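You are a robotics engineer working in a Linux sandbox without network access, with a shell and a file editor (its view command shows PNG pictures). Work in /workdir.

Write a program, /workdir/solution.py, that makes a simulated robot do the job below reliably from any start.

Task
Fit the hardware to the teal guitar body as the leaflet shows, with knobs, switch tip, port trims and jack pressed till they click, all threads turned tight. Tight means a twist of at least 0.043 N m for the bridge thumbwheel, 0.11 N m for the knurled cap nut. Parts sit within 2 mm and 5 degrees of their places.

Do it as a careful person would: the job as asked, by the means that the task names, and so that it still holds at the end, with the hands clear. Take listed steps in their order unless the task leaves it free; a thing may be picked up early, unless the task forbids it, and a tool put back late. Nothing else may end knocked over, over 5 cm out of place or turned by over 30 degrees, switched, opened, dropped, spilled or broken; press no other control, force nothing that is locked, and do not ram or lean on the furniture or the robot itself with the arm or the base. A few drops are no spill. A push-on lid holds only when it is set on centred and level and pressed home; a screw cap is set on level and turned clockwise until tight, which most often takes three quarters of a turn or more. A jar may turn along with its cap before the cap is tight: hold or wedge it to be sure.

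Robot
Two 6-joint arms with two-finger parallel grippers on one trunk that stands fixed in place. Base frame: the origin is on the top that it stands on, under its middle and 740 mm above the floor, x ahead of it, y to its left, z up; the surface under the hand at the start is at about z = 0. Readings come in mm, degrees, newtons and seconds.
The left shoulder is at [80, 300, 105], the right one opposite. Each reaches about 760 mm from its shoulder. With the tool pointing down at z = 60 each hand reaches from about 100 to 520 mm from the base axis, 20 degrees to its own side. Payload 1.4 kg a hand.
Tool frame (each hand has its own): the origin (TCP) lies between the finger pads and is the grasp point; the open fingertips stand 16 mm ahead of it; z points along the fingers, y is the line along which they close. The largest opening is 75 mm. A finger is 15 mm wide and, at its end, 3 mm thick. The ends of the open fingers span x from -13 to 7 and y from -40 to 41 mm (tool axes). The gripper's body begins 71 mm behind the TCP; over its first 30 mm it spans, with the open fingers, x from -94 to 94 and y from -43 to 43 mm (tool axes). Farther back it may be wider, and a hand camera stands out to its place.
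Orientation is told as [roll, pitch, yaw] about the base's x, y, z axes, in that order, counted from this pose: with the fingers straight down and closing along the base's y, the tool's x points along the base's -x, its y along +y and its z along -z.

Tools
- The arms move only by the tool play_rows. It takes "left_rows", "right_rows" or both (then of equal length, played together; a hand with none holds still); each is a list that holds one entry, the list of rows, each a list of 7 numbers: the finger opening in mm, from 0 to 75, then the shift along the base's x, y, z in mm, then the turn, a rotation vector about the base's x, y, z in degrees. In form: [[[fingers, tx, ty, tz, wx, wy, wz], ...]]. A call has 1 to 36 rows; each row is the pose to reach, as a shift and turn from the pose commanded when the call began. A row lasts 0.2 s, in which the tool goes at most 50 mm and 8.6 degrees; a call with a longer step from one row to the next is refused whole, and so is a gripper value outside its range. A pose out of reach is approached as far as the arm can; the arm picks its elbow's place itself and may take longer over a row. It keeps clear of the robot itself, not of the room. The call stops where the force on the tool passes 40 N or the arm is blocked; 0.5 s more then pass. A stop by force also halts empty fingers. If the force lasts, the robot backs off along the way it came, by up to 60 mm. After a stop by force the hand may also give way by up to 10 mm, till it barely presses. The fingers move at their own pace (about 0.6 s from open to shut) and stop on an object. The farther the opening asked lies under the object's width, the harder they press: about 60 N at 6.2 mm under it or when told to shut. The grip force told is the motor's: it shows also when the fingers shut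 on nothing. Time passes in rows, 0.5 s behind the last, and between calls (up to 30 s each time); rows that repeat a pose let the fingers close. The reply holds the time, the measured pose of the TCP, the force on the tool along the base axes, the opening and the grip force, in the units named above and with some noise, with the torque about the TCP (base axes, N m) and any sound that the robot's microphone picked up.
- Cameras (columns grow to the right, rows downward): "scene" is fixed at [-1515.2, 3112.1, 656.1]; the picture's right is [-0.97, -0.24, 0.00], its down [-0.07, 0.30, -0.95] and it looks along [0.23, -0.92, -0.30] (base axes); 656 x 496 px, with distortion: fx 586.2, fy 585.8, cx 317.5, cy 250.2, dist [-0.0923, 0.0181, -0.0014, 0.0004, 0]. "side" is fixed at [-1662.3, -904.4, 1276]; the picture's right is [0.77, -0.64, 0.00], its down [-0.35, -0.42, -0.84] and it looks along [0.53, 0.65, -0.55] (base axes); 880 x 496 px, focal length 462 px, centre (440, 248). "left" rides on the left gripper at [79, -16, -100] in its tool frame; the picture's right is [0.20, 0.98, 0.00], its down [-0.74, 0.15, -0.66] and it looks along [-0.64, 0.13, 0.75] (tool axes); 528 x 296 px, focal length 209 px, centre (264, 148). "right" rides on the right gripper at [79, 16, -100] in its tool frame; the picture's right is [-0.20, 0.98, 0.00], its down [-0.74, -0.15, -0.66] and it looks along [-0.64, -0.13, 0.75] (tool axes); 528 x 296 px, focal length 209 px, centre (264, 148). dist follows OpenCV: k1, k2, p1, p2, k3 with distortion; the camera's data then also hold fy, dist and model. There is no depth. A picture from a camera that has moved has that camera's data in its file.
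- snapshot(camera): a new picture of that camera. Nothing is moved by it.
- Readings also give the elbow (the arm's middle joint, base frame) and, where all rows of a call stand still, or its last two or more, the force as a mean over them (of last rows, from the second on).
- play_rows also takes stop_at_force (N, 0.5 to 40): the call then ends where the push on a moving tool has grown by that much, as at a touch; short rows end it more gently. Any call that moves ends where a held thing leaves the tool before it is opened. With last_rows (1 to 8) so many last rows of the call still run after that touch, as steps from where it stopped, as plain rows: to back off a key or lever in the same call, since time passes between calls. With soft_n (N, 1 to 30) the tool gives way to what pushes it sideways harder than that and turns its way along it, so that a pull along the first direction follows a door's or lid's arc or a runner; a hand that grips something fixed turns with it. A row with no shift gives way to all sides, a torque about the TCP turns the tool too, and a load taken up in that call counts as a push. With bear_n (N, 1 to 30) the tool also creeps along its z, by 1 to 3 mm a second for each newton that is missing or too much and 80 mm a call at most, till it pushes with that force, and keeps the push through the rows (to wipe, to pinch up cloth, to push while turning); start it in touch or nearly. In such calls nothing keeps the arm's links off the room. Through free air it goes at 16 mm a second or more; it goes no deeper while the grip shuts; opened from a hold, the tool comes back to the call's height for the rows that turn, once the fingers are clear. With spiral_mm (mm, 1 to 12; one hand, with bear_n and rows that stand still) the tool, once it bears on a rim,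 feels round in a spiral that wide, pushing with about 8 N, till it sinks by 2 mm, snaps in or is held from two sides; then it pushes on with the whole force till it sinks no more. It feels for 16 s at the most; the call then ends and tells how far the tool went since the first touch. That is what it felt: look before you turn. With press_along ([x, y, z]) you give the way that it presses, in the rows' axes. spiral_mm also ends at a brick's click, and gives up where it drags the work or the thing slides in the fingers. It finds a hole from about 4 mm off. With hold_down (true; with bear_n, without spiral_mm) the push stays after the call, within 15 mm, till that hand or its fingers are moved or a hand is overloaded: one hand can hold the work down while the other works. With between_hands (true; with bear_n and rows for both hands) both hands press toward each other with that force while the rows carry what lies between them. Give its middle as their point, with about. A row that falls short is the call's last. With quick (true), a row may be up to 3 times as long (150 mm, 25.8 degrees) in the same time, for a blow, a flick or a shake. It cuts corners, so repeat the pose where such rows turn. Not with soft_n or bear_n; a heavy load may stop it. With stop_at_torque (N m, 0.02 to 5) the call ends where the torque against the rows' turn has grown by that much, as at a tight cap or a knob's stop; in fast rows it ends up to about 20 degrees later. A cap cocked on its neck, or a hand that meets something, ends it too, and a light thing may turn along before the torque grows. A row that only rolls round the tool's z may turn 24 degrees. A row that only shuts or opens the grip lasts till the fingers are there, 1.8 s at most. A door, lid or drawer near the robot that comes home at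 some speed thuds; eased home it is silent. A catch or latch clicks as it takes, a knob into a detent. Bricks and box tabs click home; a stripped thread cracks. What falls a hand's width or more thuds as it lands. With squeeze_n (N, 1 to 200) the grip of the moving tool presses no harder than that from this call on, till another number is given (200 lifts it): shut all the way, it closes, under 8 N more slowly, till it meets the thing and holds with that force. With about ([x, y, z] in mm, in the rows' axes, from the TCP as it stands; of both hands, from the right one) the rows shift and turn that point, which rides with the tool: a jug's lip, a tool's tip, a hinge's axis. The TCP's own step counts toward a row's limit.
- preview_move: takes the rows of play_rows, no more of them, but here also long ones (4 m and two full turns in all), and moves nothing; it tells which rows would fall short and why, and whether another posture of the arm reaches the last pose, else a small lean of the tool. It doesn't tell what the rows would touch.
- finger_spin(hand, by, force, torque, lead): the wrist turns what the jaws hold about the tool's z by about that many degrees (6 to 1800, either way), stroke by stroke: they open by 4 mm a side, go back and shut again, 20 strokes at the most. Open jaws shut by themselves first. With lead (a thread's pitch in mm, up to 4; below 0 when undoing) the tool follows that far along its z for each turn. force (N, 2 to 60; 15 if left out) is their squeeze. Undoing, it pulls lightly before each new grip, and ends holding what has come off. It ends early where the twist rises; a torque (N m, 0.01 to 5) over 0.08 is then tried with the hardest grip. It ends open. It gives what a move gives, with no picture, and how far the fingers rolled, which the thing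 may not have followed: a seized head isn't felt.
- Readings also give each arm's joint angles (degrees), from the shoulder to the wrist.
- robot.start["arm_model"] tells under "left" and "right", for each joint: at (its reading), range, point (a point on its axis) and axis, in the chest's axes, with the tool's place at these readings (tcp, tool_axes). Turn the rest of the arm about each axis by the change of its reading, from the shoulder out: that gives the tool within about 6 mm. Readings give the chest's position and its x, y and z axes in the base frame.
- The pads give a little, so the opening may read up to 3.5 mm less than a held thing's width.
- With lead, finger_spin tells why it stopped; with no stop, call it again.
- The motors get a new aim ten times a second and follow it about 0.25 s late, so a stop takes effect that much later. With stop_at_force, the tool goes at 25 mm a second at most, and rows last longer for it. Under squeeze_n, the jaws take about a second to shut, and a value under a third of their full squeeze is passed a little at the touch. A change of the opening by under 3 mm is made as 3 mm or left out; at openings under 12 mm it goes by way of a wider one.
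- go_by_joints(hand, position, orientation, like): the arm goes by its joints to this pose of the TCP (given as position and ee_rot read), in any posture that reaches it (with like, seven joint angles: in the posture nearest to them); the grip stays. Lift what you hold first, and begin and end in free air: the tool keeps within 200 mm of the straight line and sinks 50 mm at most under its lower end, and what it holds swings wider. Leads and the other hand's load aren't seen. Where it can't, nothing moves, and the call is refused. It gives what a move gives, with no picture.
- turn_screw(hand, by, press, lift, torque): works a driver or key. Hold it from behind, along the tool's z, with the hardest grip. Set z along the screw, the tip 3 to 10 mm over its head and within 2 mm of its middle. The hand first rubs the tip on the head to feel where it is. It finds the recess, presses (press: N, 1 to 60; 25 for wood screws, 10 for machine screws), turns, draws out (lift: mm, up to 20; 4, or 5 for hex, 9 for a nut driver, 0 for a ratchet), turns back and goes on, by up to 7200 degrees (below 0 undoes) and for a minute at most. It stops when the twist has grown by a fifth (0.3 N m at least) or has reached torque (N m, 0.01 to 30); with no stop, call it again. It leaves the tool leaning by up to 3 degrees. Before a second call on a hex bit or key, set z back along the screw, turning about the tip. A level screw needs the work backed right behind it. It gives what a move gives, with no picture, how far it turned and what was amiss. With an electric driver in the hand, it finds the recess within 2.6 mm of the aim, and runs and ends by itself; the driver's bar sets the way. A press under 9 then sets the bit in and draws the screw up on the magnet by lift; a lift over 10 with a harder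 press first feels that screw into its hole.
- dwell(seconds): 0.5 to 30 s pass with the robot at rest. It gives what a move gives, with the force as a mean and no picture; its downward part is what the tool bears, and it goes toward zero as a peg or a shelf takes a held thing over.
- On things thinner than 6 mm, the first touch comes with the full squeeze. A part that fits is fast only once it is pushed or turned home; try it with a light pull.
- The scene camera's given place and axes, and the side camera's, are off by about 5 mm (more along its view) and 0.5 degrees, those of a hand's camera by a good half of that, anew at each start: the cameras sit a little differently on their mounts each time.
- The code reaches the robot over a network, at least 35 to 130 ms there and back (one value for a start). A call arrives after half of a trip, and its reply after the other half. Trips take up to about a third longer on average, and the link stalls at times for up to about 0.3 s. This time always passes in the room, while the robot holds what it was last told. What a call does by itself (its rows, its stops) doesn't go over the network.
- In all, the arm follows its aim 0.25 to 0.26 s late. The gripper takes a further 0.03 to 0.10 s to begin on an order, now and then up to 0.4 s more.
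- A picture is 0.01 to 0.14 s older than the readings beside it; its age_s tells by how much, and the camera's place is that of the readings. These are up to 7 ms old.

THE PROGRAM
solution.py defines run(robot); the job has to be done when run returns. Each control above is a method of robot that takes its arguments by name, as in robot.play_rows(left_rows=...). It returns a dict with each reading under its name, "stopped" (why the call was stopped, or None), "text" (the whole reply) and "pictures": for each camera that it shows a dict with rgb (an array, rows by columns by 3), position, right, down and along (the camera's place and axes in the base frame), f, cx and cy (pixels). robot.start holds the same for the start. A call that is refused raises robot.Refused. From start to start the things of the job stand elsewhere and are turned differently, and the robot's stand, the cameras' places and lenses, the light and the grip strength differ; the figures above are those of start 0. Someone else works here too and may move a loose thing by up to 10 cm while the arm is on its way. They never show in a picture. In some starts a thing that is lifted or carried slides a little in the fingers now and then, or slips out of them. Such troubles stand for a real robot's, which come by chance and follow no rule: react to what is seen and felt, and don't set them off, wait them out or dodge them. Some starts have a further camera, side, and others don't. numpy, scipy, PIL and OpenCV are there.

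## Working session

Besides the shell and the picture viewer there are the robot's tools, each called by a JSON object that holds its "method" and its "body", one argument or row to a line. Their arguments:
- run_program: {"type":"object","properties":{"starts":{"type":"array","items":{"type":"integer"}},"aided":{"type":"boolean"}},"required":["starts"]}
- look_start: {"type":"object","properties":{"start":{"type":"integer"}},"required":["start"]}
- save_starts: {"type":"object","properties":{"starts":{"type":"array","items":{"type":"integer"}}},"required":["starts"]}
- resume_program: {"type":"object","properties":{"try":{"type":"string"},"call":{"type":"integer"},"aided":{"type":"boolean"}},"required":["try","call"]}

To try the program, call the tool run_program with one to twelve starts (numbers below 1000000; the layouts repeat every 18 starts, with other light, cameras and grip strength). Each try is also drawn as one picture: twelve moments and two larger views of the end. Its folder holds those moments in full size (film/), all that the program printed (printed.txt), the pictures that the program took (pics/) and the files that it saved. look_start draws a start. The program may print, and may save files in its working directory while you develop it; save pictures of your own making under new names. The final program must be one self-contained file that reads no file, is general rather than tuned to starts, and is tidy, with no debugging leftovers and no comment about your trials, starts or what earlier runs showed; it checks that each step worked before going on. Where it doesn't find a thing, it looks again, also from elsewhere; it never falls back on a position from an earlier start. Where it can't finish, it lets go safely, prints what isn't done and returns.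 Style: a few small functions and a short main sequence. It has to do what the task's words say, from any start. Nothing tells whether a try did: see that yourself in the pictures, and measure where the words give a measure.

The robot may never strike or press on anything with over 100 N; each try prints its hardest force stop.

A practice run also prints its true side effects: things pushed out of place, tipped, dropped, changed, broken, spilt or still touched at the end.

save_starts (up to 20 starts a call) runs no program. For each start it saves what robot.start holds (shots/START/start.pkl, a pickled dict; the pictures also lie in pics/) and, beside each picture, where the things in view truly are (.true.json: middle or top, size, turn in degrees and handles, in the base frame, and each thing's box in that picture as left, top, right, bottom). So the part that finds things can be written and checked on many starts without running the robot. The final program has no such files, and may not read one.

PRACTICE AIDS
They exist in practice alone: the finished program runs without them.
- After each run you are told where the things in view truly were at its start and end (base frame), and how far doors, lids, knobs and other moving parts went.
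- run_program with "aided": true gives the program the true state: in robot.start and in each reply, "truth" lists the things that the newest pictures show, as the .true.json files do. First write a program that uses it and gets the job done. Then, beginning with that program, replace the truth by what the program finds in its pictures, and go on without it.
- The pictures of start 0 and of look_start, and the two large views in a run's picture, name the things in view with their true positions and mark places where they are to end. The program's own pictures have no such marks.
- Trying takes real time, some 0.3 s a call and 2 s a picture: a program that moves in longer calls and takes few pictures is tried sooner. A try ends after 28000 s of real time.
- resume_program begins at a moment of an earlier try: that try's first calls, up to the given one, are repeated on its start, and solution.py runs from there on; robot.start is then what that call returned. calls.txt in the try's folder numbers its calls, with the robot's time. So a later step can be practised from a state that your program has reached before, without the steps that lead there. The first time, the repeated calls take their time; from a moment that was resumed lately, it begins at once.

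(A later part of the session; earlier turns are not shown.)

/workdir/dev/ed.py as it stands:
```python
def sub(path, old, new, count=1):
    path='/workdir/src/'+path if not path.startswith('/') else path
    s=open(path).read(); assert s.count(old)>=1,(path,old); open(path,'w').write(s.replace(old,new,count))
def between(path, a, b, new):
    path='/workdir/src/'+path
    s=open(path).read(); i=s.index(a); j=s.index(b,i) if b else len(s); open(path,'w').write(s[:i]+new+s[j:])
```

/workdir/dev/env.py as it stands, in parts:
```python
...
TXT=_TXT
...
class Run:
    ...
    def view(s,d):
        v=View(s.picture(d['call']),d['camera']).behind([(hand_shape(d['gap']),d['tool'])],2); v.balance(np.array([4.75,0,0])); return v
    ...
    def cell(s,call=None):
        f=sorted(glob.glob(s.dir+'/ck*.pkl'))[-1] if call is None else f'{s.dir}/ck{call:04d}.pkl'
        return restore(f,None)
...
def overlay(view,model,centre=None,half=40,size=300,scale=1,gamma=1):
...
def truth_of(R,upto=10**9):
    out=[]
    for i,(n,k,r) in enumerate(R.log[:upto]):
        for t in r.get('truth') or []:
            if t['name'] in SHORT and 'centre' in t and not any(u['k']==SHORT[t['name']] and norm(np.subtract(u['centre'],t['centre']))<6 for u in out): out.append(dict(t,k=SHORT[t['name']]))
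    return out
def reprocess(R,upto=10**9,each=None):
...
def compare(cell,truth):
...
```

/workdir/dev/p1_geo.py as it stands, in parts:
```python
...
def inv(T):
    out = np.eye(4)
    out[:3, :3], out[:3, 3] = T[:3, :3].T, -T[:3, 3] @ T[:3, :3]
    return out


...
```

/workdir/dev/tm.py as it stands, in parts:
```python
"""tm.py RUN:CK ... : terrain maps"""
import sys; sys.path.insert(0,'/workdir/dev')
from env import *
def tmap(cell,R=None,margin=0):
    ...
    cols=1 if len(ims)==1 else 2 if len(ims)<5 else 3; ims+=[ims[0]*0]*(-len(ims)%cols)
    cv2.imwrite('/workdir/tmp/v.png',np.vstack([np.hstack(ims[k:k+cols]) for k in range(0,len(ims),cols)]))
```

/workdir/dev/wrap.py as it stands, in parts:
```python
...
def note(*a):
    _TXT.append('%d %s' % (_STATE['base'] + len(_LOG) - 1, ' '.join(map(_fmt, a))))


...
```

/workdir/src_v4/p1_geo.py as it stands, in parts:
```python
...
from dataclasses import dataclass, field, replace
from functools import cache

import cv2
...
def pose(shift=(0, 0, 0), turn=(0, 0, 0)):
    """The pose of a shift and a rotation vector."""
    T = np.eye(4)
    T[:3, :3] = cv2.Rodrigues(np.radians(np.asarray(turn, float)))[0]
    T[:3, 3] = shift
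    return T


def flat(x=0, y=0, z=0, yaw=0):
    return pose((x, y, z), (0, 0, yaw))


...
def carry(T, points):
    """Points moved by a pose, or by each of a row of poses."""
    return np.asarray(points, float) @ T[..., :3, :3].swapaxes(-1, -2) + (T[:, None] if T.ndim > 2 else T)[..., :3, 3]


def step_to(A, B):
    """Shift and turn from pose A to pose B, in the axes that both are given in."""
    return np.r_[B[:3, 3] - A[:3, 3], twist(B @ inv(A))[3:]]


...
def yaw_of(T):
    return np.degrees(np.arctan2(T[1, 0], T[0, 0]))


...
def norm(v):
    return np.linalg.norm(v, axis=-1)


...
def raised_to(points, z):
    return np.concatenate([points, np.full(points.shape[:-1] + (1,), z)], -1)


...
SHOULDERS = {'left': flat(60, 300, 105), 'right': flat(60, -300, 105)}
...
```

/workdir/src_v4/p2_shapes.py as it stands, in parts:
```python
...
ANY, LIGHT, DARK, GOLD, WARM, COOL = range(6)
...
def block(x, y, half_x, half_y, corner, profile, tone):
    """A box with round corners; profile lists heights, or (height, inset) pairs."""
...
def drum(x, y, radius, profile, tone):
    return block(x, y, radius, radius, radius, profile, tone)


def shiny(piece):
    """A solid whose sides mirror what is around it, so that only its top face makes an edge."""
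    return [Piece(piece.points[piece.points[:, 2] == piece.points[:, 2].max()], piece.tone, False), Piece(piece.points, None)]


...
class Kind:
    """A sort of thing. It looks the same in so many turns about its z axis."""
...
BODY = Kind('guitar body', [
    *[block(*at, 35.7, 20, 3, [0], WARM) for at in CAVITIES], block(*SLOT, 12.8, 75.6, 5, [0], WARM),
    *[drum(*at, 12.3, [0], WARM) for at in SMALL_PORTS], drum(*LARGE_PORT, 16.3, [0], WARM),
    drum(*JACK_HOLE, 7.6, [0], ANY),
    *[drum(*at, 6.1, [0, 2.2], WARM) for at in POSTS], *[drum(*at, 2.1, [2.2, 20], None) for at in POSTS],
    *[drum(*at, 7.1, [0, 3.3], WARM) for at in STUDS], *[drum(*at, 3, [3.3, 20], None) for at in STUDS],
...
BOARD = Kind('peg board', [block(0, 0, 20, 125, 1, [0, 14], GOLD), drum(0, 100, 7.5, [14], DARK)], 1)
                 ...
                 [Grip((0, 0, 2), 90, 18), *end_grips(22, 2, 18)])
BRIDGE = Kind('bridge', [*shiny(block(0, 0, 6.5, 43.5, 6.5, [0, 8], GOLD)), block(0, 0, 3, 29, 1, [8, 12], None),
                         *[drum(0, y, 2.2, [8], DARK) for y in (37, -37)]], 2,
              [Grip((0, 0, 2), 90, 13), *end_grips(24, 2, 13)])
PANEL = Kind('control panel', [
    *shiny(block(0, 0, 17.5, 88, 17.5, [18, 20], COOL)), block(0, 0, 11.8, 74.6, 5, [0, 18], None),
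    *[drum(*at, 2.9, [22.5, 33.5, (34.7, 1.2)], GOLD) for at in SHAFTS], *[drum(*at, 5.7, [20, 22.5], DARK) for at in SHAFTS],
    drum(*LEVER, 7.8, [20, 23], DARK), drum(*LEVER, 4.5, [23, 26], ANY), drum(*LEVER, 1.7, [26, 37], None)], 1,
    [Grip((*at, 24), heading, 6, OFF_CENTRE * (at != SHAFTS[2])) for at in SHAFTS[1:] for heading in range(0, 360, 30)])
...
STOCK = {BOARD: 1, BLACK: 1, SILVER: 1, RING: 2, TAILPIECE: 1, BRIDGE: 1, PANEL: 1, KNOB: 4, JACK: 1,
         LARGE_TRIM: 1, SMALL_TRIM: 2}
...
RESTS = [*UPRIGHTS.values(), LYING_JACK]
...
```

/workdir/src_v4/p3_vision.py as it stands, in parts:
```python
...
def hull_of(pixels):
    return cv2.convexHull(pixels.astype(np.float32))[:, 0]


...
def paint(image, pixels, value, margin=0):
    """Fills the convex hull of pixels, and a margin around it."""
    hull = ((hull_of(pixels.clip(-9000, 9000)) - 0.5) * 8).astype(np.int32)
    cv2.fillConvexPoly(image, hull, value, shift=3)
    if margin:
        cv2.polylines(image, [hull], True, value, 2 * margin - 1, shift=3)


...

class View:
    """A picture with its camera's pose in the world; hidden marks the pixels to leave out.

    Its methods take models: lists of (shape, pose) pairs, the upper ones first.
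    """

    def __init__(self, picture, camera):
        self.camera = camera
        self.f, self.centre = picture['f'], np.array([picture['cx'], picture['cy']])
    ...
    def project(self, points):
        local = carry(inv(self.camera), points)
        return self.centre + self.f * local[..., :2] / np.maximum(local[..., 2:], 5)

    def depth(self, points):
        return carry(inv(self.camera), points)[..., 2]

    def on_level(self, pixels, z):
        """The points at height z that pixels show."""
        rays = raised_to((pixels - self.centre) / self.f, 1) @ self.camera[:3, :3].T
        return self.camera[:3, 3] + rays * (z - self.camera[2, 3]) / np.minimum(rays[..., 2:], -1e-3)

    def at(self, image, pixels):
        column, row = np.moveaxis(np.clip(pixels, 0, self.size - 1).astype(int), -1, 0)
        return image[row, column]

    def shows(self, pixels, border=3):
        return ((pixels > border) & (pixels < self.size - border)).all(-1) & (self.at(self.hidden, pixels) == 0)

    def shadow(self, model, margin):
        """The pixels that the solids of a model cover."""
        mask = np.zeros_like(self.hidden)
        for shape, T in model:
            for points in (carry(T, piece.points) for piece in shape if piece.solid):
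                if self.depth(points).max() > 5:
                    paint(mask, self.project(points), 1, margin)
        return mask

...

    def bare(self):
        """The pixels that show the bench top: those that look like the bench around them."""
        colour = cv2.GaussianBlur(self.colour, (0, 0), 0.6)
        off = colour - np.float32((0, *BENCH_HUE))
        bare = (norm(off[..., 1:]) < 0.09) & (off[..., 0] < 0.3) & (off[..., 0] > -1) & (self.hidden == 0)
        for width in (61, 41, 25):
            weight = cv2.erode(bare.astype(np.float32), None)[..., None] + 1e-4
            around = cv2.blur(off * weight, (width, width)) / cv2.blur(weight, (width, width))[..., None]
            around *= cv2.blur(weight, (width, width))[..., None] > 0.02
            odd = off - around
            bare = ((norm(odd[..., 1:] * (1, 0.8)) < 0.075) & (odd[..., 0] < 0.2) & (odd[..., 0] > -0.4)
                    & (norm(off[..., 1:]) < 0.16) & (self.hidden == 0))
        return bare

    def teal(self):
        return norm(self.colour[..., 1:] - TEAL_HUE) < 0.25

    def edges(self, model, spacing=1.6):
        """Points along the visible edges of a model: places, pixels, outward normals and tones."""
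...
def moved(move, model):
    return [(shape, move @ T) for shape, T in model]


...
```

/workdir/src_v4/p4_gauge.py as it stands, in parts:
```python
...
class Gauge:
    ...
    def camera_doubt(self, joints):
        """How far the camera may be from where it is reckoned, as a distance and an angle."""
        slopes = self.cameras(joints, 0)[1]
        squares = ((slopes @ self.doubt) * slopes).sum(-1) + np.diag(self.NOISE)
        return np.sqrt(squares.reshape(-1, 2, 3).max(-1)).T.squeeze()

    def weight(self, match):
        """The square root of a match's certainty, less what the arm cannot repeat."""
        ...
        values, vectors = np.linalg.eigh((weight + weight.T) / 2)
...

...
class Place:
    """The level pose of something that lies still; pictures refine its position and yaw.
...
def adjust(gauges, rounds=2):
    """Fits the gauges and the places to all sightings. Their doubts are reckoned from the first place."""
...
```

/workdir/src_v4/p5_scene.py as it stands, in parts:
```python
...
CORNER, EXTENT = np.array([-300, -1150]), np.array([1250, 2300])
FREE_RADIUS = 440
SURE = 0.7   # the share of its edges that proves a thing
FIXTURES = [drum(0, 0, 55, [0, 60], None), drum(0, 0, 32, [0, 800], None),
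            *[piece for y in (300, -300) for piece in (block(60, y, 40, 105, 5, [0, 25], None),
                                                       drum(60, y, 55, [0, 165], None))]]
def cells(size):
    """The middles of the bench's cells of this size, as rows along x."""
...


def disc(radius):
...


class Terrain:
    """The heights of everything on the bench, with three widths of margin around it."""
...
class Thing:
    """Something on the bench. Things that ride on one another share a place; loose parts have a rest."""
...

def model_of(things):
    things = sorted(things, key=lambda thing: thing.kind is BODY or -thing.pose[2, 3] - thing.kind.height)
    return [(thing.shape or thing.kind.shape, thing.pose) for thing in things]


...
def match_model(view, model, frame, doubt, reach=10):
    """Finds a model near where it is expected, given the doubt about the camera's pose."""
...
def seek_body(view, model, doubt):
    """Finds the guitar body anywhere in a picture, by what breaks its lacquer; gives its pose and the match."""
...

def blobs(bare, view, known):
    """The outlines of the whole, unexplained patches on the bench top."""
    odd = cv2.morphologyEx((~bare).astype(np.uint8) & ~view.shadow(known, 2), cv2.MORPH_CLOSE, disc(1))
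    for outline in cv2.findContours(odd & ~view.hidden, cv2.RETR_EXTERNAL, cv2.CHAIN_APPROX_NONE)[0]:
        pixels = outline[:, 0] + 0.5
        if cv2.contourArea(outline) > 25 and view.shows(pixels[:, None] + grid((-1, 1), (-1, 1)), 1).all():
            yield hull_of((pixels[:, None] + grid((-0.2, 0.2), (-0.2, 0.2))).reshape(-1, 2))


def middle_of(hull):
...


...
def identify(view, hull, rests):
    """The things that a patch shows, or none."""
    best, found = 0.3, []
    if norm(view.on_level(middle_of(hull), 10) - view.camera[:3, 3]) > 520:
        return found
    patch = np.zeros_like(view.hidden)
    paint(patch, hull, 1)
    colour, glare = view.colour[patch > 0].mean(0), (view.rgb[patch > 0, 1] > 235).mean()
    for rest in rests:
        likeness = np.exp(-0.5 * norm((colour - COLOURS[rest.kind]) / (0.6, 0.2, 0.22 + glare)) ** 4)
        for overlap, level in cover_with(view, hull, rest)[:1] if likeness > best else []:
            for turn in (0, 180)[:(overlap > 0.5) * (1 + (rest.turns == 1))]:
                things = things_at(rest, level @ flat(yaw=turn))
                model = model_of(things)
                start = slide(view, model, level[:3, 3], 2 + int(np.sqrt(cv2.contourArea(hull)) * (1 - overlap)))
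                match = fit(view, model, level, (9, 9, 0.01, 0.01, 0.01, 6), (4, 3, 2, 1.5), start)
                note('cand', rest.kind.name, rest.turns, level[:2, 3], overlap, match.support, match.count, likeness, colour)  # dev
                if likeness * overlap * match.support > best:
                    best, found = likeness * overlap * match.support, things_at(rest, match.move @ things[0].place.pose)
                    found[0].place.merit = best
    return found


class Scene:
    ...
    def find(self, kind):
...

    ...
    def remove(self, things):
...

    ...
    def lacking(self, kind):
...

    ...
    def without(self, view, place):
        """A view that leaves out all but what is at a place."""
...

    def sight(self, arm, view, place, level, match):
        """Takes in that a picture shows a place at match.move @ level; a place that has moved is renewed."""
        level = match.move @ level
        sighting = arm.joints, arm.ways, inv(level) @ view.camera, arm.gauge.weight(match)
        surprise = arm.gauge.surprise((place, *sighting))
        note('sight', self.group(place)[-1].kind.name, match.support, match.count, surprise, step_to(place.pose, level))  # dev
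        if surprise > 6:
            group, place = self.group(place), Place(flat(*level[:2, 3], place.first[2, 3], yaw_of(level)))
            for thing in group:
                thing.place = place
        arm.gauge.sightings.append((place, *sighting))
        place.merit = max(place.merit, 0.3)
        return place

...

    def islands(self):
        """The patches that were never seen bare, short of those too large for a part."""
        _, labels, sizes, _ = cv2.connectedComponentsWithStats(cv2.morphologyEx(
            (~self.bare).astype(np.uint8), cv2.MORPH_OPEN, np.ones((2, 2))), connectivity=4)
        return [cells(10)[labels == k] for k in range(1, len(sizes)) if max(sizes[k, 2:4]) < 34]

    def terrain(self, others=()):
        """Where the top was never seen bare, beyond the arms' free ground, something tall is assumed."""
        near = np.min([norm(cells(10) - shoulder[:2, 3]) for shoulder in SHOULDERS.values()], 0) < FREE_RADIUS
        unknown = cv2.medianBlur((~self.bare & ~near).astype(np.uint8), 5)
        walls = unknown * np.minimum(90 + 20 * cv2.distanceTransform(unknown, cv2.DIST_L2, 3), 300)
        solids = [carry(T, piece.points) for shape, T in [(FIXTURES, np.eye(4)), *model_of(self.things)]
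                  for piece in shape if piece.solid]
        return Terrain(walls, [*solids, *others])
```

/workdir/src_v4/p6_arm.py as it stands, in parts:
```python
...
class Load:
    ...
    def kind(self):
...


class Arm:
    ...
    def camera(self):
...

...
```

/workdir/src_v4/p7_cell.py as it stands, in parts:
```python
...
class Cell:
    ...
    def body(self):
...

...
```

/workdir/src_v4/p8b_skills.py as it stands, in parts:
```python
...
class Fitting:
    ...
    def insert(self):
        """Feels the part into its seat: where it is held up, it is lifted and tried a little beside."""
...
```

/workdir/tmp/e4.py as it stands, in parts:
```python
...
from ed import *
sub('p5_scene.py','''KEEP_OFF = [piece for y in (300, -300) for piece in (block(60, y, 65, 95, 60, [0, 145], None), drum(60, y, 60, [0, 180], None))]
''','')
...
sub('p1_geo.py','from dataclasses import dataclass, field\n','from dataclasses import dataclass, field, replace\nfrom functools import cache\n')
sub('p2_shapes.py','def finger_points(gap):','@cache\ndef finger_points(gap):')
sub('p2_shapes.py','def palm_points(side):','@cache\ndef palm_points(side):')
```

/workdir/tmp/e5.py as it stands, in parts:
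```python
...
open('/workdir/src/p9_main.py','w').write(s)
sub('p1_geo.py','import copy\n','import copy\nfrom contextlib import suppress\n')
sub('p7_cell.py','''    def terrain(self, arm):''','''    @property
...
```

```bash
cd /workdir; cat > /tmp/e1.py <<'E'
import sys; sys.path.insert(0,'/workdir/dev')
from ed import *
# ---- vision: cached bare, standing out
sub('p1_geo.py','from functools import cache\n','from functools import cache, cached_property\n')
sub('p3_vision.py','''    def bare(self):
''','''    @cached_property
    def bare(self):
''')
sub('p3_vision.py','''    def teal(self):
''','''    def stands_out(self, model):
        """How much less of the bare bench shows in a model's place than in a band around it."""
        inside, hidden = self.shadow(model, 0) > 0, self.hidden > 0
        band = self.shadow(model, 5) > self.shadow(model, 2)
        return self.bare[band & ~hidden].sum() / max((band & ~hidden).sum(), 1) - self.bare[inside].sum() / max(inside.sum(), 1)

    def teal(self):
''')
# ---- scene
between('p5_scene.py','def blobs(','    for outline in','''def blobs(view, known):
    """The outlines of the whole, unexplained patches on the bench top."""
    odd = cv2.morphologyEx((~view.bare).astype(np.uint8) & ~view.shadow(known, 2), cv2.MORPH_CLOSE, disc(1))
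''')
sub('p5_scene.py','''def model_of(things):''','''def overlap_of(first, second):
    """The share of the smaller one's ground that two things have in common."""
    hulls = [hull_of(carry(thing.pose, thing.kind.points)[:, :2]) for thing in (first, second)]
    return cv2.intersectConvexConvex(*hulls)[0] / min(map(cv2.contourArea, hulls))


def model_of(things):''')
between('p5_scene.py','    def sight(','    def islands(','''    def sight(self, arm, view, place, level, match, seen):
        """Takes in that a picture shows a place at match.move @ level; only a clear sighting proves that it has moved."""
        level = match.move @ level
        sighting = arm.joints, arm.ways, inv(level) @ view.camera, arm.gauge.weight(match)
        surprise, group = arm.gauge.surprise((place, *sighting)), self.group(place)
        note('sight', group[-1].kind.name, match.support, match.count, surprise, step_to(place.pose, level))  # dev
        if surprise > 6:
            if match.support < (SURE if group[0].rest else 0.55):
                return
            place = Place(flat(*level[:2, 3], place.first[2, 3], yaw_of(level)))
            for thing in group:
                thing.place = place
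        arm.gauge.sightings.append((place, *sighting))
        place.merit, seen[place] = max(place.merit, 0.3), match.support

    def recognise(self, arm, view):
        """Finds the known things in a picture and refines the gauges by them; gives how well each place shows."""
        doubt, seen = arm.gauge.camera_doubt(arm.joints), {}
        for place in dict.fromkeys(thing.place for thing in self.things):
            model, own = model_of(self.group(place)), self.without(view, place)
            farthest, fewest = (650, 150) if model[-1][0] is BODY.shape else (480, 20)
            if norm(place.pose[:3, 3] - view.camera[:3, 3]) < farthest and len(own.edges(model)[0]) >= fewest:
                match = match_model(own, model, place.pose, doubt)
                faint = self.group(place)[0].rest and match.support > 0.3 and view.stands_out(moved(match.move, model)) > 0.6
                if (match.support > 0.45 or faint) and match.count >= fewest:
                    self.sight(arm, view, place, place.pose, match, seen)
                else:  # dev
                    note('unmatched', self.group(place)[-1].kind.name, match.support, match.count, view.stands_out(moved(match.move, model)))  # dev
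        if not any(body.place in seen for body in self.find(BODY)):
            models = [moved(inv(body.pose), model_of(self.group(body.place))) for body in self.find(BODY)]
            level, match = seek_body(view, models[0] if models else [(BODY.shape, np.eye(4))], doubt)
            if match.support > 0.55 and match.count > 220:
                self.things += [] if models else [Thing(BODY, Place(level), np.eye(4))]
                self.sight(arm, view, self.find(BODY)[0].place, level, match, seen)
        adjust(self.gauges)
        view.camera = arm.camera
        return seen

    def forget(self, view, seen):
        """Doubts, and in the end forgets, the things in whose place a picture shows the bare bench."""
        for thing in [thing for thing in self.things if thing.rest and thing.place not in seen]:
            covered = view.shadow(model_of([thing]), 0) > 0
            if covered.sum() > 60 and view.shows(view.project(carry(thing.pose, thing.kind.points))).all():
                thing.place.merit *= 0.25 if view.bare[covered].mean() > 0.8 else 1
                if view.bare[covered].mean() > 0.8: note('gone', thing.kind.name, thing.pose[:2, 3], thing.place.merit)  # dev
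        self.remove([thing for thing in self.things if thing.place.merit < 0.07])

    def admit(self, arm, view, things, seen):
        """Takes in newly identified things, unless something surer is known to lie there."""
        place = things[0].place
        match = match_model(view, model_of(things), place.pose, arm.gauge.camera_doubt(arm.joints), 1)
        rivals = [thing for thing in self.things if thing.rest and overlap_of(thing, things[0]) > 0.3]
        if match.support < 0.33 or any(seen.get(rival.place, 0) > match.support - 0.07 for rival in rivals):
            return
        for rival in rivals:
            rival.place.merit *= 0.9
        if all(rival.place.merit < place.merit or self.group(rival.place)[0].rest is things[0].rest for rival in rivals):
            note('new', things[0].kind.name, place.pose[:2, 3], yaw_of(place.pose), place.merit)  # dev
            self.remove([thing for rival in rivals for thing in self.group(rival.place)])
            self.things += things[:1] + [rider for rider in things[1:] if rider.offset[1, 3] not in self.empty_pegs]
            self.sight(arm, view, place, place.pose, match, seen)

    def discover(self, arm, view, seen):
        """Takes in what is gone from a picture, what is new in it, and where the bench is bare."""
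        if arm.gauge.camera_doubt(arm.joints)[1] > 0.7:
            return
        self.forget(view, seen)
        known = model_of(thing for thing in self.things if seen.get(thing.place, 0) >= SURE or not thing.rest)
        rests = [rest for rest in RESTS if rest.kind in STOCK or self.find(BOARD) and self.lacking(rest.kind)]
        for hull in blobs(view, known):
            self.bare &= norm(cells(10) - view.on_level(middle_of(hull), 0)[:2]) >= 16 * (cv2.contourArea(hull) > 60)
            if things := identify(view, hull, rests):
                self.admit(arm, view, things, seen)
        adjust(self.gauges, 1)
        self.map_bare(view)

    def map_bare(self, view):
        """The bench counts as bare where a picture shows it, and right around the known things."""
        points, known = raised_to(cells(10), 0), [(FIXTURES, np.eye(4)), *model_of(self.things)]
        pixels, depths, beside = view.project(points), view.depth(points), np.zeros(self.bare.shape, np.uint8)
        for solid in solids_of(known):
            paint(beside, (solid[:, 1::-1] - CORNER[::-1]) / 10, 1, 3)
        shown, explained = (view.at(cv2.erode(np.uint8(mask), disc(1)), pixels) > 0
                            for mask in (view.bare, view.bare | view.shadow(known, 3)))
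        self.bare |= (shown | explained & (beside > 0)) & view.shows(pixels) & (depths > 50) & (depths < 650)

''')
between('p5_scene.py','    def terrain(self','','''    def terrain(self, others=()):
        """Where the top was never seen bare, out of the arms' free ground, something tall is assumed; past its rim, a wall."""
        near = np.min([norm(cells(10) - shoulder[:2, 3]) for shoulder in SHOULDERS.values()], 0) < FREE_RADIUS
        unknown = cv2.medianBlur(np.uint8(~self.bare & ~near), 5)
        bench = np.zeros_like(unknown)
        paint(bench, np.argwhere(unknown == 0)[:, ::-1] + 0.5, 1)
        walls = np.minimum(90 + 20 * cv2.distanceTransform(unknown, cv2.DIST_L2, 3), 300)
        walls += np.minimum(60 * cv2.distanceTransform(1 - bench, cv2.DIST_L2, 3), 600)
        return Terrain(unknown * walls, [*solids_of([(FIXTURES, np.eye(4)), *model_of(self.things)]), *others])
''')
sub('p3_vision.py','''        for shape, T in model:
            for points in (carry(T, piece.points) for piece in shape if piece.solid):
                if self.depth(points).max() > 5:
                    paint(mask, self.project(points), 1, margin)
''','''        for points in solids_of(model):
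            if self.depth(points).max() > 5:
                paint(mask, self.project(points), 1, margin)
''')
sub('p3_vision.py','''class View:''','''def solids_of(model):
    return [carry(T, piece.points) for shape, T in model for piece in shape if piece.solid]


class View:''')
E
python3 /tmp/e1.py; cat > dev/rp.py <<'E'
"""rp.py RUN[:upto] ...: reprocess pictures of the survey; compare with truth, draw terrain"""
import sys; sys.path.insert(0,'/workdir/dev')
from env import *
from tm import tmap
import tm
ims=[]
for a in sys.argv[1:]:
    r,_,c=a.partition(':'); R=Run(r)
    upto=int(c) if c else int(sorted(glob.glob(R.dir+'/ck*.pkl'))[0][-8:-4])+1
    t0=time.time(); cell=reprocess(R,upto); print(a,upto,'%.0fs'%(time.time()-t0))
    try: compare(cell,truth_of(R,upto))
    except Exception as e: print(e)
    im,px=tmap(cell,R); cv2.putText(im,a,(10,30),0,1,(255,255,255),2); s=1 if len(sys.argv)<3 else .6 if len(sys.argv)<6 else .42
    ims.append(cv2.resize(im,None,fx=s,fy=s,interpolation=cv2.INTER_AREA))
cols=1 if len(ims)==1 else 2 if len(ims)<5 else 3; ims+=[ims[0]*0]*(-len(ims)%cols)
cv2.imwrite('/workdir/tmp/v.png',np.vstack([np.hstack(ims[k:k+cols]) for k in range(0,len(ims),cols)]))
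E
python3 dev/rp.py 018_start{18,19,23,24,25,28,29,30,31,32,33,34} 2>&1 | cut -c1-220
```

```text
018_start18 94 13s
   missing []
   found 22 of 22 shift [-2.93  1.21] scale 1.0003 yaw 0.47 err med 0.7 max 2.7 black pickup
018_start19 85 12s
   missing []
   found 22 of 22 shift [5.57 0.59] scale 1.0012 yaw 0.10 err med 0.4 max 4.9 knob
018_start23 89 12s
   missing []
   found 22 of 22 shift [12.17 -0.9 ] scale 0.9994 yaw 0.26 err med 0.6 max 2.1 knob
018_start24 68 11s
   missing []
   found 22 of 22 shift [11.3   3.21] scale 1.0010 yaw 0.46 err med 0.5 max 3.4 control panel
018_start25 68 12s
   missing []
   found 23 of 22 shift [4.29 7.73] scale 1.0004 yaw 0.40 err med 0.5 max 13.8 bridge
018_start28 85 12s
   missing []
   found 22 of 22 shift [-5.2  -4.34] scale 0.9999 yaw -0.33 err med 0.6 max 1.8 knob
018_start29 80 12s
   FALSE guitar body [ 362.96 -297.37]
   FALSE large port trim [389.63 -66.77]
   FALSE small port trim [519.89  69.56]
   FALSE peg board [ 368.24 -703.14]
   missing []
   found 18 of 18 shift [-2.98 -1.7 ] scale 1.0006 yaw -0.04 err med 0.4 max 1.1 knob
018_start30 84 11s
   missing [('bridge', [62.0, -157.0])]
   found 21 of 22 shift [7.77 1.35] scale 1.0003 yaw 0.51 err med 0.5 max 1.8 control panel
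018_start31 85 10s
   missing [('silver pickup', [399.0, -631.0])]
   found 21 of 22 shift [ 3.11 -2.  ] scale 0.9994 yaw -0.27 err med 0.5 max 2.6 guitar body
018_start32 82 13s
   missing []
   found 22 of 22 shift [10.89  7.58] scale 0.9997 yaw 0.51 err med 0.3 max 17.6 bridge
018_start33 71 12s
   missing []
   found 23 of 22 shift [-7.1   2.56] scale 0.9996 yaw 0.04 err med 0.4 max 15.4 bridge
018_start34 86 14s
   FALSE guitar body [ 368.26 -298.65]
   FALSE large port trim [392.29  86.94]
   FALSE small port trim [326.33  45.94]
   FALSE small port trim [254.01 227.93]
   FALSE jack [ 313.98 -815.01]
   FALSE peg board [ 328.85 -704.48]
   missing []
   found 16 of 16 shift [-10.21  -0.03] scale 0.9996 yaw 0.13 err med 0.5 max 29.2 control panel
```

View /workdir/tmp/v.png

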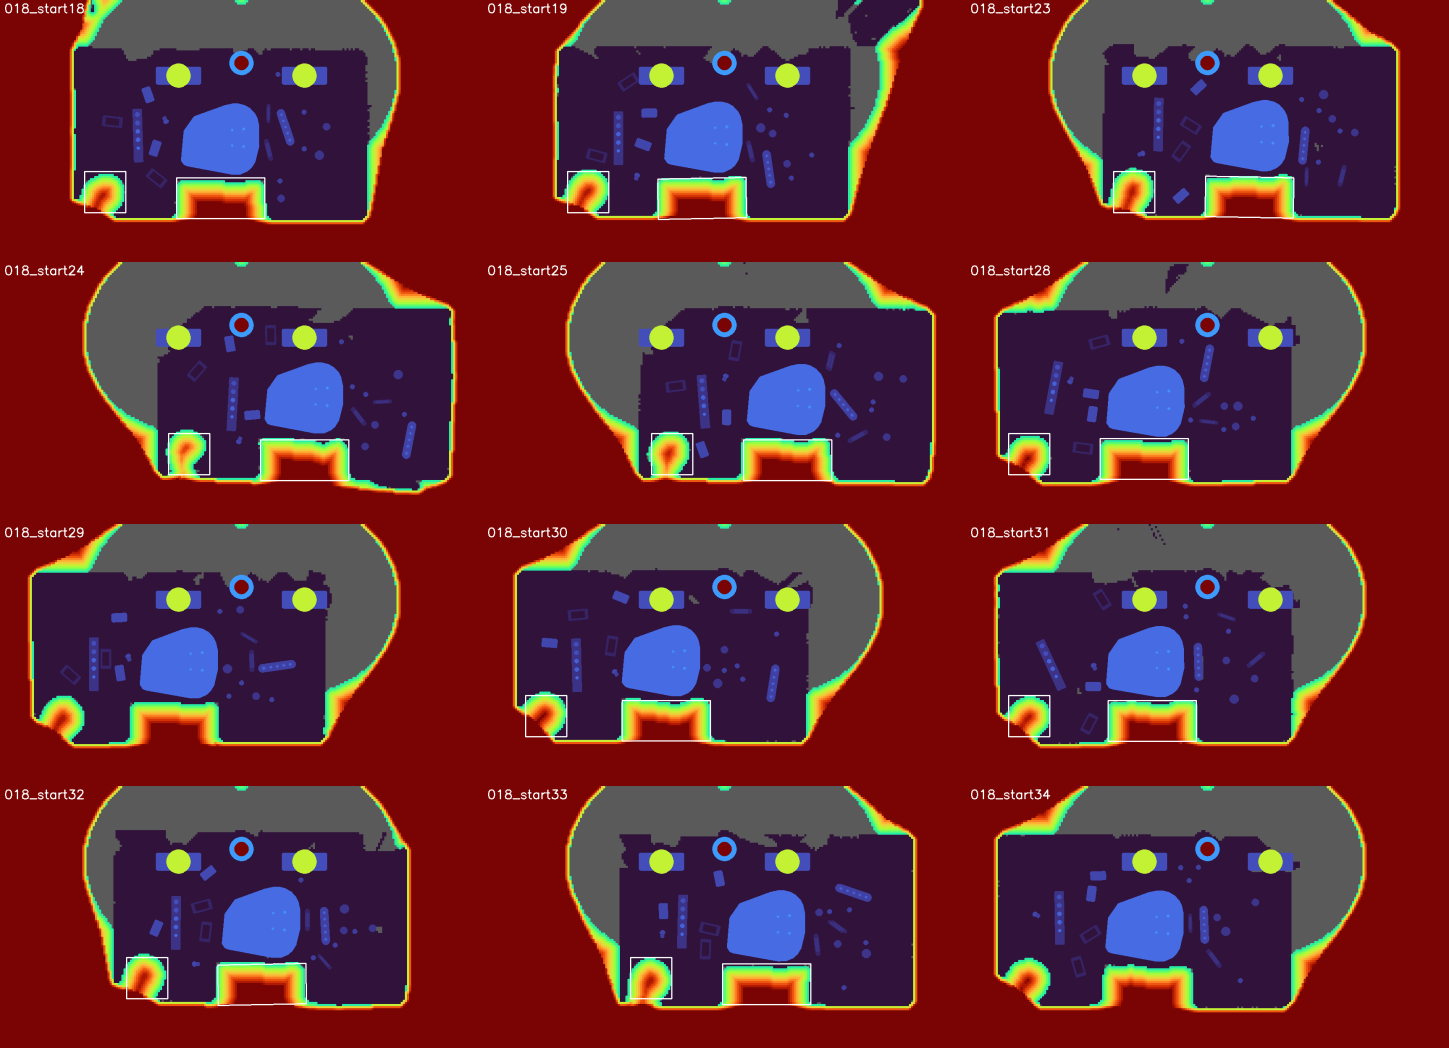

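```bash
cd /workdir; cat > dev/t39.py <<'E'
import sys; sys.path.insert(0,'/workdir/dev')
from env import *
ims=[]
for a,kind in (('018_start25',BRIDGE),('018_start32',BRIDGE),('018_start33',BRIDGE),('018_start34',PANEL)):
    R=Run(a); upto=int(sorted(glob.glob(R.dir+'/ck*.pkl'))[0][-8:-4])+1; row=[]
    def each(i,cell,arm,v):
        for t in cell.scene.find(kind):
            if len(v.edges(model_of([t]))[0])>40 and norm(t.pose[:3,3]-v.camera[:3,3])<480 and len(row)<6: 
                im=overlay(v,model_of([t]),t.pose[:3,3],kind.radius*1.3,200); cv2.putText(im,str(i),(3,14),0,.5,(255,255,255),1); row.append(im)
    cell=reprocess(R,upto,each)
    print(a); print('\n'.join(l[:110] for l in TXT if kind.name in l and not ('cand' in l and float(l.split(']')[1].split()[1])<0.4)))
    ims.append(np.hstack(row+[row[0]*0]*(6-len(row))))
cv2.imwrite('tmp/v.png',np.vstack(ims)[:,:,::-1])
E
python3 dev/t39.py
```

```text
018_start25
15 cand bridge 2 [169.3 510.6] 0.84 0.48 62 0.99 [0.31 0.18 -0.42]
15 new bridge [171.7 511.1] 75.9 0.40
15 sight bridge 0.59 64 1.74 [6.51 0.58 5.51 -0.07 0.23 0.05]
20 sight bridge 0.56 83 3.30 [5.76 0.88 -11.2 0.07 0.26 -0.22]
22 sight bridge 0.84 120 1.27 [-0.64 -0.03 2.72 -0.28 0.69 -0.29]
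41 sight bridge 0.77 114 1.19 [2.61 -1.17 2.56 -0.18 -0.45 0.07]
51 cand bridge 2 [170.5 512.2] 0.85 0.62 55 0.92 [0.04 0.25 -0.50]
51 new bridge [168.2 499.7] 76.7 0.48
51 sight bridge 0.63 54 0.04 [0.08 0.59 -0.37 -0.04 0.01 -0.09]
018_start32
19 cand bridge 2 [552.9 403.6] 0.73 0.52 59 0.93 [0.04 0.24 -0.52]
19 new bridge [544.2 404.6] 134.4 0.35
19 sight bridge 0.51 59 0.01 [-0.18 0.07 0.12 -0.02 -0.01 0.10]
21 sight bridge 0.62 60 2.46 [-0.90 0.81 -1.97 0.08 -0.10 -1.20]
21 cand bridge 2 [551.8 403.5] 0.86 0.59 61 0.95 [0.10 0.25 -0.51]
23 sight bridge 0.54 92 2.90 [4.96 -2.26 -1.84 0.34 -0.10 0.29]
29 sight bridge 0.68 98 3.90 [3.92 0.70 4.04 -0.20 -0.07 -0.42]
29 cand bridge 2 [550.0 403.6] 0.75 0.66 97 1.00 [0.26 0.21 -0.49]
38 sight bridge 0.66 57 3.43 [3.46 -2.92 2.45 0.05 0.01 0.22]
48 cand bridge 2 [550.9 406.8] 0.81 0.57 26 0.99 [0.16 0.18 -0.45]
48 new bridge [538.5 395.3] 131.9 0.46
48 sight bridge 0.67 26 0.09 [0.41 0.05 -0.86 0.02 -0.03 -0.33]
018_start33
3 cand bridge 2 [370.7 542.0] 0.78 0.77 57 0.95 [0.09 0.25 -0.52]
3 new bridge [370.2 542.4] 142.1 0.57
3 sight bridge 0.79 57 0.23 [-0.27 -0.07 0.35 -0.64 -0.46 -0.20]
16 sight bridge 0.98 114 1.43 [-1.63 1.18 1.41 -0.14 -0.11 0.27]
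18 sight bridge 0.99 48 1.10 [-0.34 -0.54 1.72 0.01 0.04 -0.00]
32 sight bridge 0.99 149 1.51 [0.52 0.20 1.35 -0.01 0.06 0.09]
34 cand bridge 2 [370.2 546.6] 0.84 0.65 34 0.94 [0.06 0.24 -0.54]
34 new bridge [369.4 530.8] 143.4 0.51
34 sight bridge 0.63 34 0.03 [-0.65 -0.68 -0.07 0.00 0.02 -0.05]
018_start34
7 cand control panel 1 [337.4 -15.8] 0.83 0.68 378 1.00 [0.23 0.06 -0.11]
7 cand control panel 1 [337.4 -15.8] 0.83 0.91 364 1.00 [0.23 0.06 -0.11]
7 new control panel [337.0 -13.5] 92.5 0.75
7 sight control panel 0.92 364 0.59 [-0.16 -0.01 0.02 0.01 0.16 0.08]
19 sight control panel 0.88 141 2.44 [1.39 1.27 -0.79 -0.89 -0.02 0.14]
26 sight control panel 0.87 258 1.35 [-1.01 0.69 -0.44 -0.01 0.16 -0.19]
28 sight control panel 0.88 262 1.58 [0.89 1.02 -0.03 0.21 0.05 0.10]
32 sight control panel 0.89 24 0.32 [0.32 -1.06 -1.03 0.04 -0.01 0.08]
37 sight control panel 0.84 360 2.76 [-0.23 0.89 -1.40 0.32 0.23 0.17]
41 sight control panel 0.64 285 2.48 [4.89 -1.46 3.14 2.63 1.87 2.50]
43 sight control panel 0.60 338 3.06 [-4.36 0.20 0.70 0.90 0.82 1.15]
45 unmatched control panel 0.28 113 0.63
```

View /workdir/tmp/v.png

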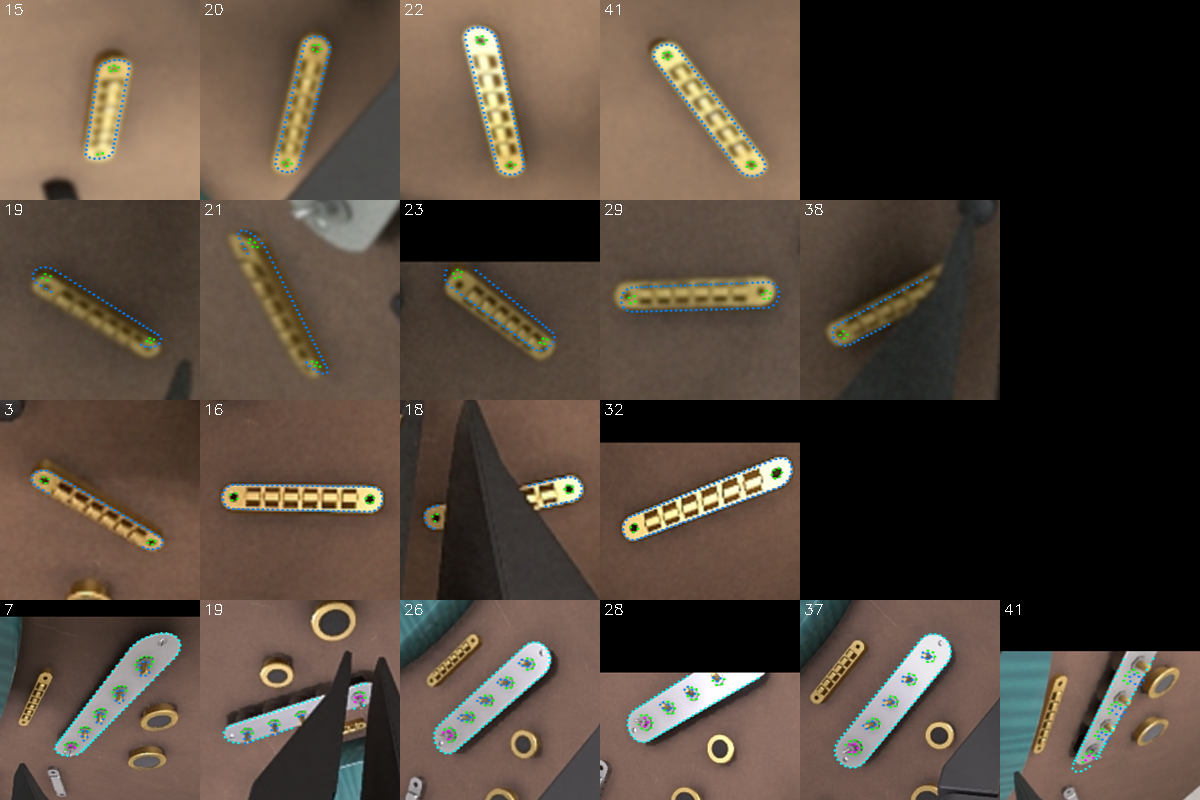

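```bash
cd /workdir; cat > /tmp/e2.py <<'E'
import sys; sys.path.insert(0,'/workdir/dev')
from ed import *
sub('p2_shapes.py','''BRIDGE = Kind('bridge', [*shiny(block(0, 0, 6.5, 43.5, 6.5, [0, 8], GOLD)), block(0, 0, 3, 29, 1, [8, 12], None),
                         *[drum(0, y, 2.2, [8], DARK) for y in (37, -37)]], 2,''','''BRIDGE = Kind('bridge', [*[block(0, 0, 6.5, 43.5, 6.5, levels, GOLD) for levels in ([8], [0, 8])],
                         block(0, 0, 3, 29, 1, [8, 12], None), *[drum(0, y, 2.2, [8], DARK) for y in (37, -37)]], 2,''')
sub('p5_scene.py','''def overlap_of(first, second):
    """The share of the smaller one's ground that two things have in common."""
    hulls = [hull_of(carry(thing.pose, thing.kind.points)[:, :2]) for thing in (first, second)]
    return cv2.intersectConvexConvex(*hulls)[0] / min(map(cv2.contourArea, hulls))
''','''def clash(first, second):
    """Whether two things would stand on much the same ground, so that one of them is mistaken."""
    hulls = [hull_of(carry(thing.pose, thing.kind.points)[:, :2]) for thing in (first, second)]
    return (cv2.intersectConvexConvex(*hulls)[0] > 0.3 * min(map(cv2.contourArea, hulls))
            or first.kind is second.kind and norm(step_to(first.pose, second.pose)[:2]) < 18)
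''')
sub('p5_scene.py','overlap_of(thing, things[0]) > 0.3]','clash(thing, things[0])]')
sub('p5_scene.py','view.camera[:3, 3]) > 520:','view.camera[:3, 3]) > SIGHT - 20:')
sub('p5_scene.py','else (480, 20)','else (SIGHT, 20)')
sub('p5_scene.py','SURE = 0.7 ','SIGHT = 500  # how far off a part can be made out\nSURE = 0.7 ')
E
python3 /tmp/e2.py; (python3 dev/rp.py 018_start{18,19,23,24,25,28,29,30,31} 2>&1 | cut -c1-220 > /tmp/a.txt &  python3 dev/rp.py 018_start{32,33,34} 017_start{10,11,12,14,15,16} 2>&1 | cut -c1-220 > /tmp/b.txt; wait); cat /tmp/a.txt /tmp/b.txt | grep -v 'missing \[\]' | tr '\n' ' ' | sed 's/01[678]_start/\n&/g'
```

```text
018_start18 94 21s    found 22 of 22 shift [-2.83  1.49] scale 1.0002 yaw 0.49 err med 0.7 max 2.1 control panel 
018_start19 85 19s    found 22 of 22 shift [5.46 0.55] scale 1.0012 yaw 0.10 err med 0.4 max 4.4 knob 
018_start23 89 22s    found 22 of 22 shift [12.09 -1.06] scale 0.9993 yaw 0.25 err med 0.5 max 1.4 guitar body 
018_start24 68 18s    found 22 of 22 shift [11.27  3.22] scale 1.0005 yaw 0.44 err med 0.6 max 3.5 control panel 
018_start25 68 18s    found 22 of 22 shift [5.25 5.94] scale 1.0003 yaw 0.32 err med 0.5 max 5.4 jack 
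018_start28 85 19s    found 22 of 22 shift [-4.92 -4.59] scale 1.0004 yaw -0.32 err med 0.6 max 1.8 knob 
018_start29 80 19s    FALSE guitar body [ 363.56 -296.99]    FALSE small port trim [520.3   68.92]    FALSE large port trim [390.04 -66.32]    FALSE peg board [ 369.16 -702.72]    found 18 of 18 shift [-3.61 -2.09] scale 1.0006 yaw -0.08 err med 0.4 max 1.1 knob 
018_start30 84 17s    missing [('bridge', [62.0, -157.0])]    found 21 of 22 shift [7.75 1.33] scale 1.0003 yaw 0.50 err med 0.5 max 1.8 guitar body 
018_start31 85 14s    missing [('silver pickup', [399.0, -631.0])]    found 21 of 22 shift [ 3.47 -1.43] scale 0.9990 yaw -0.28 err med 0.5 max 2.7 guitar body 
018_start32 82 20s    found 22 of 22 shift [9.98 6.71] scale 0.9996 yaw 0.48 err med 0.4 max 2.4 guitar body 
018_start33 71 19s    found 22 of 22 shift [-7.06  1.98] scale 0.9998 yaw 0.05 err med 0.4 max 2.2 guitar body 
018_start34 86 19s    FALSE guitar body [ 367.98 -298.44]    FALSE large port trim [391.6   87.17]    FALSE small port trim [325.66  46.13]    FALSE small port trim [253.25 228.1 ]    FALSE jack [ 313.98 -814.19]    FALSE peg board [ 329.08 -704.22]    found 16 of 16 shift [-10.05  -0.21] scale 0.9998 yaw 0.09 err med 0.6 max 29.0 control panel 
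017_start10 84 21s    FALSE guitar body [ 365.16 -294.55]    FALSE small port trim [482.46 134.36]    FALSE small port trim [385.29  79.96]    FALSE large port trim [385.57 144.88]    FALSE peg board [ 302.45 -731.94]    found 17 of 17 shift [-6.51 -4.4 ] scale 1.0014 yaw -0.57 err med 0.8 max 2.2 knob 
017_start11 81 15s    found 22 of 22 shift [-2.75 -0.24] scale 1.0004 yaw -0.02 err med 0.5 max 1.8 guitar body 
017_start12 85 19s    FALSE guitar body [ 354.04 -300.67]    FALSE small port trim [299.16  -0.56]    FALSE large port trim [460.33 -32.31]    FALSE small port trim [385.32 -83.44]    FALSE jack [ 408.16 -518.98]    FALSE peg board [ 375.8  -704.34]    found 16 of 16 shift [6.25 1.34] scale 0.9993 yaw 0.35 err med 0.5 max 1.1 bridge 
017_start14 75 18s    found 22 of 22 shift [12.64  5.61] scale 1.0001 yaw 0.33 err med 0.5 max 2.2 guitar body 
017_start15 73 17s    found 22 of 22 shift [-6.84  1.15] scale 0.9996 yaw 0.04 err med 0.5 max 2.1 guitar body 
017_start16 80 17s    FALSE guitar body [ 368.12 -298.77]    FALSE large port trim [392.    87.08]    FALSE small port trim [326.07  45.82]    FALSE small port trim [253.28 228.21]    FALSE peg board [ 328.3  -702.91]    found 17 of 17 shift [-9.79 -0.61] scale 1.0017 yaw 0.14 err med 0.7 max 30.3 control panel 
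```

```bash
cd /workdir; cat > dev/t40.py <<'E'
import sys; sys.path.insert(0,'/workdir/dev')
from env import *
for a in ('018_start34','017_start16'):
    R=Run(a); last=None
    for i,(n,k,r) in enumerate(R.log[:900]):
        for t in r.get('truth') or []:
            if t['name']=='control panel' and 'centre' in t and (last is None or norm(np.subtract(t['centre'],last))>3): print(a,i,t['centre'],t['yaw']); last=t['centre']
    upto=int(sorted(glob.glob(R.dir+'/ck*.pkl'))[0][-8:-4])+1
    cell=reprocess(R,upto); print([l[:100] for l in TXT if 'panel' in l and 'cand' not in l][-8:]); print([t.pose[:2,3] for t in cell.scene.find(PANEL)])
E
python3 dev/t40.py
```

```text
018_start34 0 [323.0, -14.0, 18.0] 3.0
['19 sight control panel 0.87 141 2.40 [1.33 1.24 -0.83 -0.87 -0.04 0.16]', '26 sight control panel 0.87 258 1.54 [-1.10 0.77 -0.53 -0.00 0.17 -0.21]', '28 sight control panel 0.88 262 1.47 [0.75 1.05 -0.09 0.21 0.06 0.06]', '32 sight control panel 0.92 24 0.39 [0.38 -1.12 -1.01 0.04 -0.01 0.07]', '37 sight control panel 0.84 360 2.87 [-0.14 0.93 -1.48 0.32 0.21 0.18]', '41 sight control panel 0.64 286 2.49 [4.79 -1.51 3.10 2.66 1.87 2.48]', '43 sight control panel 0.60 339 3.04 [-4.37 0.24 0.58 0.88 0.83 1.14]', '45 unmatched control panel 0.27 113 0.64']
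[array([360.72, -15.47])]
017_start16 0 [323.0, -14.0, 18.0] 3.0
['28 new control panel [335.9 -11.0] 92.8 0.68', '28 sight control panel 0.87 265 0.33 [0.22 -0.14 -0.33 0.03 0.00 0.01]', '30 sight control panel 0.85 243 0.91 [0.89 -0.07 -0.32 0.17 0.04 0.01]', '42 sight control panel 0.63 293 3.50 [3.03 -3.98 4.65 2.68 3.50 4.38]', '44 sight control panel 0.59 338 3.43 [-3.35 1.91 -0.62 1.33 0.62 0.39]', '46 unmatched control panel 0.29 72 0.68']
[array([361.96, -15.87])]
```

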